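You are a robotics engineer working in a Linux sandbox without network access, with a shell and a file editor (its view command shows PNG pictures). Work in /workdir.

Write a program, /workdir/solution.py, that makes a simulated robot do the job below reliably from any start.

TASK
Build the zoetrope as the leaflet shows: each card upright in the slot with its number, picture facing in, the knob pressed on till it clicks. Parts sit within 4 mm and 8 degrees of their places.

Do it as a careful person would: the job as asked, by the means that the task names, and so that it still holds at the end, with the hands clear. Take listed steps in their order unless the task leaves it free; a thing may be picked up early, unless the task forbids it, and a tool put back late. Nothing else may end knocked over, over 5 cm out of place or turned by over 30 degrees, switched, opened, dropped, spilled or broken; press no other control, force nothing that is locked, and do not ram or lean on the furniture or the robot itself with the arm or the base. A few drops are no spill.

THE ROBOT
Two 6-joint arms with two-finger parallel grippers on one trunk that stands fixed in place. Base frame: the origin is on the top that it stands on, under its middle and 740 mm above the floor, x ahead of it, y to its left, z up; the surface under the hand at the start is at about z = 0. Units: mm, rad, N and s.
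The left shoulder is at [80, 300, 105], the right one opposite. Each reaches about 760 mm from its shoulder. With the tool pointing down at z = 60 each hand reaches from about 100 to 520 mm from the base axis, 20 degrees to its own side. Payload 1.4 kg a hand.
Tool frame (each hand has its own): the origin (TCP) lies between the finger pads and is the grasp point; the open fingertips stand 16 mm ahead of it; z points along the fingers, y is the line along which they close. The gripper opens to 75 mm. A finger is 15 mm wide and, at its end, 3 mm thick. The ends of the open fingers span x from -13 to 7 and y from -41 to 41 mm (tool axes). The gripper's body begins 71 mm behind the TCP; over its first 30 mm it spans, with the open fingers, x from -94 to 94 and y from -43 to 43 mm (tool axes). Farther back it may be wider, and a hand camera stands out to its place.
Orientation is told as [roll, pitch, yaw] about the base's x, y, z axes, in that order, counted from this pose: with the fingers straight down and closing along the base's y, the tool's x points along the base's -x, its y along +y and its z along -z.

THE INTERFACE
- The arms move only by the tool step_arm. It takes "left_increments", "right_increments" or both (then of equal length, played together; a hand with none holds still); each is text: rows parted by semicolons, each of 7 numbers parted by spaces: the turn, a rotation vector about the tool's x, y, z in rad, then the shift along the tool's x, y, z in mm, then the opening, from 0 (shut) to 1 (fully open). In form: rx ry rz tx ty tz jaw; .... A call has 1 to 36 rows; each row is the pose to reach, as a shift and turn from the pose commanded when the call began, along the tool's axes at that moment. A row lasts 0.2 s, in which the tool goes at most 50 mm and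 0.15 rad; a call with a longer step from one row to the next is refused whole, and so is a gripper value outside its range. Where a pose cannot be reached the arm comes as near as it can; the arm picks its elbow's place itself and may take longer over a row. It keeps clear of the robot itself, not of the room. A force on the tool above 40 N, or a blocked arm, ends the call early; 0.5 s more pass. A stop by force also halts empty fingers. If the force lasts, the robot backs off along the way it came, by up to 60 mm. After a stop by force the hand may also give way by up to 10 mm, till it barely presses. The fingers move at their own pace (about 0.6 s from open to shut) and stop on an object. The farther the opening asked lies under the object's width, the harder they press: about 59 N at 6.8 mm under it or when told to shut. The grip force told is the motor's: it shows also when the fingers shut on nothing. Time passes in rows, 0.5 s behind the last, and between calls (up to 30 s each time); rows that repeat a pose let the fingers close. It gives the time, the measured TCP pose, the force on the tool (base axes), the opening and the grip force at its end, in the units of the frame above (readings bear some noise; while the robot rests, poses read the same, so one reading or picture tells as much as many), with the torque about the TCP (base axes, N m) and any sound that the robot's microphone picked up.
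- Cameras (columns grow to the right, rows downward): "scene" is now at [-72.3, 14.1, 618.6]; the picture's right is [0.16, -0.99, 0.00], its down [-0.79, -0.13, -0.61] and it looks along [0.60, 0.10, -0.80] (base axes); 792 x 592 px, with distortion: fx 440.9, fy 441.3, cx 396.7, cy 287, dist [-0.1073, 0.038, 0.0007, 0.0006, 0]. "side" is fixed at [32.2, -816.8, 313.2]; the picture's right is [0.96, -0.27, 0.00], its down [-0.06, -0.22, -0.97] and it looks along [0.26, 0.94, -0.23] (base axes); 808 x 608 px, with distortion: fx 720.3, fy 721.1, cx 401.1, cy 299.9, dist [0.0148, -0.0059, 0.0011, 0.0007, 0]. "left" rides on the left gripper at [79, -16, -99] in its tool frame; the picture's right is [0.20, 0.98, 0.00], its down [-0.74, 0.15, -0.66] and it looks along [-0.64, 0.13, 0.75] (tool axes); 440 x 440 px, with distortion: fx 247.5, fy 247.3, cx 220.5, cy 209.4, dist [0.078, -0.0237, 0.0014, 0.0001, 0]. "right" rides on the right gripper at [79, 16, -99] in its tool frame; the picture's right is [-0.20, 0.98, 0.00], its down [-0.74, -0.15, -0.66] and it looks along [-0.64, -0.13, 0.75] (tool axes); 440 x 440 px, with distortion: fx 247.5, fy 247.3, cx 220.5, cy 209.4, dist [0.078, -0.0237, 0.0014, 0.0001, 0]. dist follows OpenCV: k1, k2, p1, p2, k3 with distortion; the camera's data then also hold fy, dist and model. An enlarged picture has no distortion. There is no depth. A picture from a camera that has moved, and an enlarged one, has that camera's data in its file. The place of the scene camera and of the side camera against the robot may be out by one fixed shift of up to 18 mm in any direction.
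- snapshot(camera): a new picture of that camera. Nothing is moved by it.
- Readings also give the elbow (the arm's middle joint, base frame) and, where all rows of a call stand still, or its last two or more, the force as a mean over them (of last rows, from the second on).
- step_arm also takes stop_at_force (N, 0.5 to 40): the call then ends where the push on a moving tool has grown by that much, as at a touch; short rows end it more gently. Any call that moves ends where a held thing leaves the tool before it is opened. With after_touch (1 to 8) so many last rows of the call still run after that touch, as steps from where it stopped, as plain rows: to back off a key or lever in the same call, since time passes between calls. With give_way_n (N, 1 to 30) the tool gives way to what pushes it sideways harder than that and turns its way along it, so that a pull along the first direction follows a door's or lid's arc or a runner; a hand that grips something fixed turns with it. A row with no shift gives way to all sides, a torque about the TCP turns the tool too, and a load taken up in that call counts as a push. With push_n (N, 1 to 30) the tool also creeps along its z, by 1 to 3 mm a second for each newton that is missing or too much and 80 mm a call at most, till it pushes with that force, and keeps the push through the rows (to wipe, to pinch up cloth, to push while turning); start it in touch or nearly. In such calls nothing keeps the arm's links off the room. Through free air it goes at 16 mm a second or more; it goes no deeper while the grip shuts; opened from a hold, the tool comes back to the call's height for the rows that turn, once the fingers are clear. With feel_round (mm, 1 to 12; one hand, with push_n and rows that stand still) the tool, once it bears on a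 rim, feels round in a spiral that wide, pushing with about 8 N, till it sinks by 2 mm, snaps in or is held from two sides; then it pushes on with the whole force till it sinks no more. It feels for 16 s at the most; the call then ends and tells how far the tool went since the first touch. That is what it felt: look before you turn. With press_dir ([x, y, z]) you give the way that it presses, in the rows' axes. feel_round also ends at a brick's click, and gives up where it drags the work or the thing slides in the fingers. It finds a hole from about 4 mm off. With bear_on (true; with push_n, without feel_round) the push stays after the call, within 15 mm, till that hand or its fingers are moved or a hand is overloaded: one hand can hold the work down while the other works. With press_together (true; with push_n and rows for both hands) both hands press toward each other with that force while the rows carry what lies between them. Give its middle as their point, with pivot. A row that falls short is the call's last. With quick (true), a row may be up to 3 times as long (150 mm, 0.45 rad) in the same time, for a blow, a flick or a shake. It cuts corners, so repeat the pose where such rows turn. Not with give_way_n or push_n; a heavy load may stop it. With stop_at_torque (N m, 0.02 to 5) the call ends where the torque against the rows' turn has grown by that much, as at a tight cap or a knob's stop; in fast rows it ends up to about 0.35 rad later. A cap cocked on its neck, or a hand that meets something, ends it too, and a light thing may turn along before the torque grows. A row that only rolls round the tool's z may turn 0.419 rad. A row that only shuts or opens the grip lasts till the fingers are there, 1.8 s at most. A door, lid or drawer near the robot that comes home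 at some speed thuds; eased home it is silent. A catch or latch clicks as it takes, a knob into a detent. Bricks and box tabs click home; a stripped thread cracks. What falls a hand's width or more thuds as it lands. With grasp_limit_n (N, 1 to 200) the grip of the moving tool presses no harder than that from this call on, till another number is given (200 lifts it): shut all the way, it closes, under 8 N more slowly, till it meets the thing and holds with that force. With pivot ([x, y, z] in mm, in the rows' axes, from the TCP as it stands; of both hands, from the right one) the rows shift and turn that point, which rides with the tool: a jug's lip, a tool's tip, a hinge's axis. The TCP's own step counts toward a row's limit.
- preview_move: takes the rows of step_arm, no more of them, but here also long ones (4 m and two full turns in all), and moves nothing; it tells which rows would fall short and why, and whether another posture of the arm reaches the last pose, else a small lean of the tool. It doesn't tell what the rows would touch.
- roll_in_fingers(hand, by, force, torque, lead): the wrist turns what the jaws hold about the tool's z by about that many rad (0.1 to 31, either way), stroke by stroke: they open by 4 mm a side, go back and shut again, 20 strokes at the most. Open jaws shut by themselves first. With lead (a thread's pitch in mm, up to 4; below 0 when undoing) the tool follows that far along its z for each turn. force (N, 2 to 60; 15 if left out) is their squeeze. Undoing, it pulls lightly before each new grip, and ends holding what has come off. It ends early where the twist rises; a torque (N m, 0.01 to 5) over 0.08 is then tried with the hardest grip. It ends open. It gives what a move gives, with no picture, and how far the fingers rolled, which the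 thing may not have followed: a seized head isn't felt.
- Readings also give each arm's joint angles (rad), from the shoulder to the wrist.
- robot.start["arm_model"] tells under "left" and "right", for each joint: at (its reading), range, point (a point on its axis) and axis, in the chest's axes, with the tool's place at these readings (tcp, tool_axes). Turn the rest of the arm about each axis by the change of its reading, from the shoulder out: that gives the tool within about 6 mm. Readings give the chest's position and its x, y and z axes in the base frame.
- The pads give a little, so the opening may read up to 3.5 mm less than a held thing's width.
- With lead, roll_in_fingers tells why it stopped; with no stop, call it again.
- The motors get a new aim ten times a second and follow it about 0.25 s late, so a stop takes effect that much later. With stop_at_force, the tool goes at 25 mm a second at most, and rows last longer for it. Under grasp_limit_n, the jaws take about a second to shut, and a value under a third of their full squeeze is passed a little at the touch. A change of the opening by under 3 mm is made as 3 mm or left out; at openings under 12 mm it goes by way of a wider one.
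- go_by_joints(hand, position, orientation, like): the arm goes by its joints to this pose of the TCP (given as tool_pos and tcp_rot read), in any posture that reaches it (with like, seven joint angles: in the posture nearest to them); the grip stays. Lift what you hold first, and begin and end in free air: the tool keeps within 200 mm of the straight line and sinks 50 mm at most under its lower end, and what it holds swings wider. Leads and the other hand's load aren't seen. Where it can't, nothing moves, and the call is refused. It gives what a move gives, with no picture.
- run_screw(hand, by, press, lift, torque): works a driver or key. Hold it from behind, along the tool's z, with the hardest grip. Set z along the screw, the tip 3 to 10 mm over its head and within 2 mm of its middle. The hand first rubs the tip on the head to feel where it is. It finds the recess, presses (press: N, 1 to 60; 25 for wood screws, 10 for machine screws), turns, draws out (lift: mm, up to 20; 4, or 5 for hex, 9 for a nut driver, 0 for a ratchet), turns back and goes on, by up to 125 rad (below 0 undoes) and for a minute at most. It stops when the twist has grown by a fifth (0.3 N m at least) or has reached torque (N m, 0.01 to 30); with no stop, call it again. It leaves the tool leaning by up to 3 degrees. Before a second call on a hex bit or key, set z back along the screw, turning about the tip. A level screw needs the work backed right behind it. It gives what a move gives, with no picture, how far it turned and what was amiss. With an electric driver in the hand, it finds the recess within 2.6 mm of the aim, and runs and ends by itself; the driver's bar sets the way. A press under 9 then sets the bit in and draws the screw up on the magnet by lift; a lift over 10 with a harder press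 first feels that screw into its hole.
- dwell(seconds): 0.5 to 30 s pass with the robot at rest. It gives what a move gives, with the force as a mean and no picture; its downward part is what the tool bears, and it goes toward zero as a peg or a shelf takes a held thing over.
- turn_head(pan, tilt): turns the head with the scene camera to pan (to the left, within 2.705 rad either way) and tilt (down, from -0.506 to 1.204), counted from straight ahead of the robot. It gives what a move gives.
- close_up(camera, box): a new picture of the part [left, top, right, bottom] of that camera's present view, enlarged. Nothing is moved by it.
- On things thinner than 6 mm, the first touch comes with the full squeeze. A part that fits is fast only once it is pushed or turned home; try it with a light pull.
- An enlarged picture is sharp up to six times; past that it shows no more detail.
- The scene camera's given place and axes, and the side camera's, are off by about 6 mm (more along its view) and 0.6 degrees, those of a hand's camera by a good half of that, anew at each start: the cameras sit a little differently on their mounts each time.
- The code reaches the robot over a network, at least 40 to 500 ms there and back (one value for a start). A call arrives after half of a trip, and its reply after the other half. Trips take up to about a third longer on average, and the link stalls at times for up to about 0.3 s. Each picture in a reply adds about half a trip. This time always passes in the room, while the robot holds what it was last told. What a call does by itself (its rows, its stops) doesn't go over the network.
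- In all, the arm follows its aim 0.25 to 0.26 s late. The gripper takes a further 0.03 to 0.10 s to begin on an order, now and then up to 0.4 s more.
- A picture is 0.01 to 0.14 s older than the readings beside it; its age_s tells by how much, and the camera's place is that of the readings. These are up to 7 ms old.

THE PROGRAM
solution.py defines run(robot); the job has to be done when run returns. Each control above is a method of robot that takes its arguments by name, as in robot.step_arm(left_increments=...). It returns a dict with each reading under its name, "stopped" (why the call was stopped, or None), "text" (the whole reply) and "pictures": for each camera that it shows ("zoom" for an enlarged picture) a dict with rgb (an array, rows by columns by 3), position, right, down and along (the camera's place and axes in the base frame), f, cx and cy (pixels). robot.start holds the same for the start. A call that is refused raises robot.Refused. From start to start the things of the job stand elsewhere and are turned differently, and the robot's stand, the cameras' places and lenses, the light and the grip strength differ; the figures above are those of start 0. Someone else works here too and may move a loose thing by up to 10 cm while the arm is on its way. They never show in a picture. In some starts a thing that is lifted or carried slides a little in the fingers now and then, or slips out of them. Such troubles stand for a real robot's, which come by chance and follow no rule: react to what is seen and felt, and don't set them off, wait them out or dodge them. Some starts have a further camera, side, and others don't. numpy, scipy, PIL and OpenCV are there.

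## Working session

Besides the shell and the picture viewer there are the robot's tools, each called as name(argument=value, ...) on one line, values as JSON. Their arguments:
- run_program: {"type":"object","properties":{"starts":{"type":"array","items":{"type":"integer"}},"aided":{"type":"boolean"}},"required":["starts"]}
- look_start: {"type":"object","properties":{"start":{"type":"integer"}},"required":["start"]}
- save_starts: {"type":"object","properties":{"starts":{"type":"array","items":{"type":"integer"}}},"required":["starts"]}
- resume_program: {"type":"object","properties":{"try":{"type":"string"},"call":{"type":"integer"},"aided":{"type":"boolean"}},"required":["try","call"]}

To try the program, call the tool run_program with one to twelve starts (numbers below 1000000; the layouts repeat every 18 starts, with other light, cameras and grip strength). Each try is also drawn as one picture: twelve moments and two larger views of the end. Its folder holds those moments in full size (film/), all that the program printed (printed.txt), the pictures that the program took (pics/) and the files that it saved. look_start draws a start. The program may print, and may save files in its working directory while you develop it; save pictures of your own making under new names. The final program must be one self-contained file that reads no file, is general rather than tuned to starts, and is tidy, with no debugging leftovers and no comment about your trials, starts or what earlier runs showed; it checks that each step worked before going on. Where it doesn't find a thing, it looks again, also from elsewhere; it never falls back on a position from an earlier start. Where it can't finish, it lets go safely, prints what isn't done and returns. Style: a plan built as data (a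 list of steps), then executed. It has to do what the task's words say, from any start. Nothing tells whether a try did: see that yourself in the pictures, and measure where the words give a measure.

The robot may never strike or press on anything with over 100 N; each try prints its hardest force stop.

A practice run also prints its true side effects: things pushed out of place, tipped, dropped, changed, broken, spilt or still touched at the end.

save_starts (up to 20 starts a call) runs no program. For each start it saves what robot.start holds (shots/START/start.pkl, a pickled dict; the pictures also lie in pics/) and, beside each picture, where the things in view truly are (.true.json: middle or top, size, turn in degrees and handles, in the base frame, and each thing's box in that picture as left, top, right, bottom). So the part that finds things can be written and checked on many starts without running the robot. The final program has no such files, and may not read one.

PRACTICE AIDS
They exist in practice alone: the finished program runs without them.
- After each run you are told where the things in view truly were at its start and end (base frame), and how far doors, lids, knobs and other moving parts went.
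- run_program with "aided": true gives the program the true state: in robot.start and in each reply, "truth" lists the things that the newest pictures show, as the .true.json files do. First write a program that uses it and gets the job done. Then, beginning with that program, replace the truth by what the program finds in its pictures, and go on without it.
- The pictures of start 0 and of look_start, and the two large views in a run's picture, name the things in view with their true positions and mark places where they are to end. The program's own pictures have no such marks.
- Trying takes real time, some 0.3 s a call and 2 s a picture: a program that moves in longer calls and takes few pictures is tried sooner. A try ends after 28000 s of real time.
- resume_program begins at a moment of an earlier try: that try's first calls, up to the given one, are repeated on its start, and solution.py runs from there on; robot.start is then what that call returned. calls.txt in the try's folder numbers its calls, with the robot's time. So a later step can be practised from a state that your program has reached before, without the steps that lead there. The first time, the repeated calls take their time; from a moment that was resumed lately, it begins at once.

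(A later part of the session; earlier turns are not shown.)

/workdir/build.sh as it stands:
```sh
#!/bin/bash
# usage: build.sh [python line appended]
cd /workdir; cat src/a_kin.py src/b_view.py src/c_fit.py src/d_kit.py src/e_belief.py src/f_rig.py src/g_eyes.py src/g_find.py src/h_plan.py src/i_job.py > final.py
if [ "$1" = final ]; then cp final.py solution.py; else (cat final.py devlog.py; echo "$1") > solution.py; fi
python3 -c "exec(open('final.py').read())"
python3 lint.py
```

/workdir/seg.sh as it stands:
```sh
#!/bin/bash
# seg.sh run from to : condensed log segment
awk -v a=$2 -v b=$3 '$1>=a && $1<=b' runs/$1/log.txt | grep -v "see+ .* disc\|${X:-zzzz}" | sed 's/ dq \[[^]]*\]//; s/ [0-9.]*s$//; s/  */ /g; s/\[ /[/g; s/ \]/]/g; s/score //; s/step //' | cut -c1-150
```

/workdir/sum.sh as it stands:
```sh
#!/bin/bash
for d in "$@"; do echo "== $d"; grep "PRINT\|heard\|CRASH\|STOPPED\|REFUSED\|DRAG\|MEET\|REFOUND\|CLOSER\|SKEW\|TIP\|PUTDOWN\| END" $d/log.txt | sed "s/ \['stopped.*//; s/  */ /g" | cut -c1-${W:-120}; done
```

```bash
cd /workdir && ./sum.sh runs/029*; X="see" ./seg.sh 029_start59 482 545 | grep -v "skew" | cut -c1-110; grep "skew\|SKEW" runs/029_start59/log.txt | sed 's/.*card \([0-9]*\).*r\[ *[-0-9.]* *\([-0-9.]*\).*/\1:\2/' | tr '\n' ' '
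```

```text
== runs/029_start59
486 SKEW card 6 0.90 [ 0.2 -0.2 -0. ] r[0.2 4.4 1.4]
486 SKEW card 7 0.83 [-0. 0.3 0.1] r[-0. 4.6 -0.1]
486 TIP card 6 bearing 60
493 TIP card 7 bearing 29
575 TEXT heard: snap
587 END
483 drive right by [-89.5 -50.8 26.] short [1.2 0.3 0.6] F [0.5, 0.0, 0.0] w 75.0
486 SKEW card 6 0.90 [0.2 -0.2 -0.] r[0.2 4.4 1.4]
486 SKEW card 7 0.83 [-0. 0.3 0.1] r[-0. 4.6 -0.1]
486 TIP card 6 bearing 60
487 drive right by [85.8 -52.1 -1.4] short [-1.8 -0.5 -0.8] F [1.2, 0.2, 0.5] w 75.0
488 drive left by [112.7 -113.6 -33.8] short [-0.1 0.1 0.2] F [-2.0, 1.1, 0.0] w 9.4
490 drive left by [1.2 -16. -24.2] short [0.3 -0.8 1.] F [-2.8, 2.2, -0.2] w 0.0
492 drive left by [-4.7 -9.2 1.] short [0.6 -0.5 1.3] F [3.0, -1.0, 0.9] w 0.0
493 drive left by [5.9 8.4 36.2] short [-0.8 -0.9 0.4] F [-3.4, 1.2, -1.1] w 0.0
493 TIP card 7 bearing 29
494 drive right by [-128.9 15.2 22.3] short [0. 1.6 0.2] F [0.9, -0.3, 0.6] w 75.0
495 drive left by [35.6 -18.7 -9.3] short [-0.3 -1.4 -0.3] F [-7.0, 0.8, -3.1] w 0.0
497 drive left by [-3.5 -12.1 -26.4] short [0.2 -0.7 1.] F [5.3, -2.4, 1.0] w 0.0
499 drive left by [-1.1 -2.5 2.1] short [-0.2 -0.5 0.2] F [-1.6, 1.7, -2.2] w 0.0
501 drive left by [-8.7 -5.6 0.4] short [-0.1 0.1 0.9] F [3.4, -0.4, -0.3] w 0.0
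502 drive left by [8.9 5.5 35.7] short [-0.7 -0. -0.3] F [-6.8, 2.3, -3.3] w 0.0
503 drive left by [-131. 107.5 3.4] short [0.4 -0.4 0.9] F [2.5, -0.4, 0.9] w 74.8
506 SAVED 20 real 1328 sim 806 cpu 9
506 PICK ring left cost 4.3 lean 30 at [429.6 214.5 11.] q [-0.2 0.2 2. 0.4 -0. -0.] to [352.7 25.9 109.7] [-0
507 drive right by [-48.7 -42.2 23.] short [-0.5 -0.3 -0.2] F [1.9, -0.9, -1.3] w 75.0
508 drive left by [128. 36.7 -90.9] short [0.6 0.1 -0.3] F [-0.8, 0.3, 1.4] w 42.2
510 drive left by [1.6 1.1 -34.1] short [-0. 0.1 0.2] F [0.0, 0.4, 2.3] w 42.2
512 grip left 0 -> 24.8 35.2
513 drive left by [0.2 0.1 30.] short [-1.8 1.1 -0.9] F [0.6, -1.5, -3.4] w 24.8
514 in hand [0.2 0.5 1.9] r[0.1 -0.1 -0.1]
515 drive left by [-74.5 -187.8 129.9] short [0. 2.2 -1.2] F [3.9, -3.6, 2.2] w 24.8
517 rel ring [1.1 -1.2 160.5] r[-0.4 0.1 0.] 0.49
518 drive left by [-1.3 0.9 -22.7] short [0.2 -0.9 -0.] F [4.6, -2.6, 2.8] w 24.8
520 rel ring [0.2 0.8 137.9] r[-0.2 -0.2 0.] 0.43
521 drive left by [-0.2 -0.9 -13.] short [-0.2 0.2 -1.2] F [2.8, -2.0, 2.3] w 24.8
523 rel ring [-0.2 -0.3 125.5] r[-0.3 0. 0.] 0.41
524 drive left by [-0. 0. -24.] short [0.4 0.1 -1.8] F [2.1, -3.0, 1.1] w 24.8
525 grip left 37.8 -> 37.7 0.1
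526 drive left by [0.3 0.1 33.4] short [-1. 0.4 0.2] F [0.1, -0.4, -0.2] w 37.7
527 rel ring [-0. -0.2 98.5] r[-0.2 0.1 0.] 0.33
527 SAVED 21 real 1402 sim 845 cpu 13
527 PICK washer left cost 5.7 lean 25 at [246.3 137.9 13.1] q [-0.7 -0.3 2.5 0.5 0.1 0.2] to [352.9 25.6 133.6
528 drive left by [-110.4 109.5 -115.] short [0.5 -0.3 -0.3] F [1.5, -2.8, 1.4] w 34.9
530 drive left by [-2.3 0.1 -27.2] short [0.5 0.2 0.2] F [-0.7, 0.0, 2.9] w 34.9
532 grip left 0 -> 18.5 35.1
533 drive left by [0.3 0.1 30.] short [-1.1 0.3 0.9] F [-2.0, 0.1, -2.0] w 18.5
534 in hand [-0.8 0.4 0.8] r[0.1 -0.1 -0.1]
535 drive left by [110.1 -108.4 125.] short [-0.1 0.2 0.7] F [-3.7, 3.8, -4.3] w 18.5
537 rel washer [0.8 0.9 160.] r[-0.2 -0.6 -0.] 0.35
538 drive left by [-0.8 -1. -16.8] short [-0.5 0.3 0.6] F [-1.9, 1.3, -2.5] w 18.5
540 rel washer [0.3 -0.7 142.6] r[0.1 -0.1 0.] 0.28
541 drive left by [-0.3 0.7 -12.4] short [-0.1 -0.5 0.6] F [4.0, -3.5, 2.1] w 18.5
543 rel washer [-0.6 -0.3 129.1] r[-0. 0. 0.] 0.27
544 drive left by [0.5 0.3 -3.6] short [0.2 0.1 0.] F [2.8, -2.6, 1.8] w 18.5
545 grip left 31.5 -> 31.6 0.2
1:-4.3 2:-3. 3:-0.3 4:-0.1 5:-0.4 6:4.4 7:4.6 8:0.6 9:0.3 10:-0.4 11:-3.9 12:-0.2 1:-4.4 2:-2.8 3:-0.2 4:-0.2 5:-0.1 6:0. 7:0.3 8:0.1 9:0.3 10:0. 11:-4. 12:0. 1:-0. 2:-3.2 3:-0. 4:0.2 5:0.2 6:0.5 7:0.8 8:0.5 9:0.7 10:0.2 11:-1.6 12:0.3 
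```

```bash
cd /workdir && ./build.sh "RESUME, FIRST = '/workdir/runs/028_start59/state_19.pkl', 21"
```

```text
2617 lines; longest 152
```

resume_program(try="028_start59", call=482, aided=true)

```text
start 59: the program ran to its end; ended at 1654 s after 495 calls; force stops 0; side effects: none; picture: runs/030_start59/film.png
truly, at the start (base frame, mm): bearing collar middle [204.0, 230.0, 16.0], turned 178.0 degrees; slotted disc middle [242.0, 418.0, 27.0], turned 13.0 degrees; spacer sleeve middle [498.0, 348.0, 26.0], turned 100.0 degrees; picture card middle [260.0, -105.0, 41.0], turned -90.0 degrees; picture card middle [260.0, -177.0, 41.0], turned -90.0 degrees; picture card middle [260.0, -249.0, 41.0], turned -90.0 degrees; picture card middle [260.0, -321.0, 41.0], turned -90.0 degrees; picture card middle [355.0, -105.0, 41.0], turned -90.0 degrees; picture card middle [355.0, -177.0, 41.0], turned -90.0 degrees; picture card middle [355.0, -249.0, 41.0], turned -90.0 degrees; picture card middle [355.0, -321.0, 41.0], turned -90.0 degrees; picture card middle [450.0, -105.0, 41.0], turned -90.0 degrees; picture card middle [450.0, -177.0, 41.0], turned -90.0 degrees; picture card middle [450.0, -249.0, 41.0], turned -90.0 degrees; picture card middle [450.0, -321.0, 41.0], turned -90.0 degrees; top ring middle [435.0, 220.0, 22.0], turned -90.0 degrees
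truly, at the end (base frame, mm): slotted disc middle [361.0, 30.0, 65.0], turned 120.0 degrees; spacer sleeve middle [361.0, 31.0, 98.0], turned -97.0 degrees; picture card middle [420.0, 64.0, 83.0], turned -60.0 degrees; picture card middle [293.0, 30.0, 83.0], turned 90.0 degrees; picture card middle [395.0, -28.0, 83.0], turned -150.0 degrees; picture card middle [327.0, 90.0, 83.0], turned 31.0 degrees; picture card middle [327.0, -29.0, 83.0], turned 150.0 degrees; picture card middle [360.0, 98.0, 83.0], turned 0.0 degrees; picture card middle [420.0, -4.0, 83.0], turned -120.0 degrees; picture card middle [302.0, -4.0, 83.0], turned 120.0 degrees; picture card middle [361.0, -36.0, 83.0], turned -180.0 degrees; picture card middle [302.0, 64.0, 83.0], turned 60.0 degrees; picture card middle [429.0, 30.0, 83.0], turned -90.0 degrees; picture card middle [395.0, 89.0, 83.0], turned -30.0 degrees; top ring middle [361.0, 30.0, 120.0], turned -122.0 degrees; thrust washer middle [360.0, 31.0, 136.0], turned -109.0 degrees
put the ring over the cards: the ring is not down on its seat
press the knob on till it clicks: the knob is not where it was
press the knob on till it clicks: the knob lies where no hand can take it
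press the knob on till it clicks: the knob lies where no hand can take it
press the knob on till it clicks: the knob lies where no hand can take it
press the knob on till it clicks: the knob lies where no hand can take it
press the knob on till it clicks: the knob is nowhere to be seen
press the knob on till it clicks: the knob is not where it was
press the knob on till it clicks: the knob is nowhere to be seen
Not done: press the knob on till it clicks; check the finished zoetrope
```

```bash
cd /workdir && ./sum.sh runs/030*; grep "rel ring\|PICK\|SAVED" runs/030_start59/log.txt | sed 's/  */ /g' | cut -c1-100
```

```text
== runs/030_start59
504 PRINT put the ring over the cards: the ring is not down on its seat
514 PUTDOWN left ring [357.4 285.9 10.6]
525 TIP card 6 bearing 59
640 TEXT heard: thud
643 PRINT press the knob on till it clicks: the knob is not where it was
674 REFOUND left 0.58 knob [335.1 4.5 72.8] tilt 74 yaw -156
679 REFOUND right 0.52 knob [347. -1.3 66. ] tilt 70 yaw -149
680 CLOSER True knob [347. -1.3 66. ] tilt 70 yaw -149
682 PRINT press the knob on till it clicks: the knob lies where no hand can take it
703 REFOUND left 0.57 knob [338.4 4.3 70.8] tilt 73 yaw -152
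706 CLOSER True knob [342.5 -0.9 66.2] tilt 71 yaw -149
707 PRINT press the knob on till it clicks: the knob lies where no hand can take it
719 REFOUND scene 0.61 knob [318.9 -12.6 23.3] tilt 62 yaw 31
722 CLOSER False knob [319. -12.7 23.3] tilt 62 yaw 31
737 REFOUND left 0.70 knob [342. -0.9 66.9] tilt 70 yaw -121
741 CLOSER True knob [348.1 0.3 64.3] tilt 70 yaw -120
742 PRINT press the knob on till it clicks: the knob lies where no hand can take it
761 REFOUND left 0.59 knob [336.6 4.9 72.1] tilt 73 yaw -156
765 CLOSER True knob [347.9 2. 66.5] tilt 69 yaw -151
766 PRINT press the knob on till it clicks: the knob lies where no hand can take it
839 PRINT press the knob on till it clicks: the knob is nowhere to be seen
875 REFOUND left 0.70 knob [342. -1.7 66.7] tilt 70 yaw -120
879 REFOUND right 0.79 knob [359.6 6.1 86.3] tilt 179 yaw 0
880 CLOSER True knob [359.6 6.1 86.3] tilt 179 yaw 0
880 DRAG knob right cost 18.4 at [10.9 -2.9 -1.9] by [24.1 -6.5 0. ] tool z [ 0.3 0.1 -1. ]
882 PRINT press the knob on till it clicks: the knob is not where it was
908 REFOUND left 0.65 knob [337.1 5.1 73.2] tilt 72 yaw -125
913 CLOSER False knob [337.2 5.2 73.4] tilt 72 yaw -125
954 REFOUND left 0.70 knob [365. 98.3 75.9] tilt 83 yaw -71 picture card [ 5. 0.3 -7.1] 0 0.0
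957 CLOSER False knob [366.7 95.7 78.6] tilt 84 yaw -71 picture card [ 6.7 -2.3 -4.4] 0 0.0
974 PRINT press the knob on till it clicks: the knob is nowhere to be seen
974 PRINT Not done: press the knob on till it clicks; check the finished zoetrope
974 END
482 PICK ring left cost 4.3 lean 30 at [429.4 214.8 10.6] q [-0.2 0.2 2. 0.4 -0. -0. ] to [352.6 26.
493 rel ring [ -0.1 -1.2 160.4] r[-0.3 0.3 -0. ] 0.50
496 rel ring [ 0.7 -0.1 138.4] r[-0.3 -0.2 0. ] 0.43
499 rel ring [ -0.2 -0.2 125.7] r[-0.3 -0.1 0. ] 0.41
503 rel ring [ -0. -0.1 100.7] r[ 1.6 -0.9 0. ] 0.33
504 rel ring [ 0.6 0.8 100.3] r[ 1.6 -0.9 0. ] 0.41
506 rel ring [ 0.6 0.6 100.4] r[ 1.8 -1. 0. ] 0.38
507 rel ring [ 0.4 0.7 100.6] r[ 1.9 -1. 0. ] 0.48
507 PICK ring left cost 4.6 lean 35 at [353.3 26.3 111.2] q [-0.7 0.1 1.7 0.7 -0. -0. ] to [352.8 25
535 PICK ring left cost 4.4 lean 30 at [359.8 285.9 11.6] q [-0. -0.1 2.3 0.4 0. 0.1] to [353. 25.4 
545 rel ring [ 0.2 -1.3 159.3] r[-0. -0.1 -0. ] 0.42
548 rel ring [ 1.6 -0.2 139. ] r[-0.1 -0.2 -0. ] 0.41
550 rel ring [ 0.1 -1. 138.3] r[-0.1 -0.1 0. ] 0.44
553 rel ring [ -0.3 0. 125.1] r[-0.2 0. 0. ] 0.42
557 rel ring [-0. -0.1 98.5] r[-0.2 0.1 0. ] 0.33
557 SAVED 21 real 275 sim 888 cpu 15
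557 PICK washer left cost 5.7 lean 25 at [246.6 137.7 13.2] q [-0.7 -0.3 2.5 0.5 0.1 0.2] to [353. 2
579 SAVED 22 real 333 sim 922 cpu 18
579 PICK knob right cost 4.8 lean 35 at [179.5 133.5 1.5] q [ 1.3 0.3 1.9 0.2 0. -0.1] to [353. 25.3
974 SAVED 23 real 1549 sim 1646 cpu 205
```

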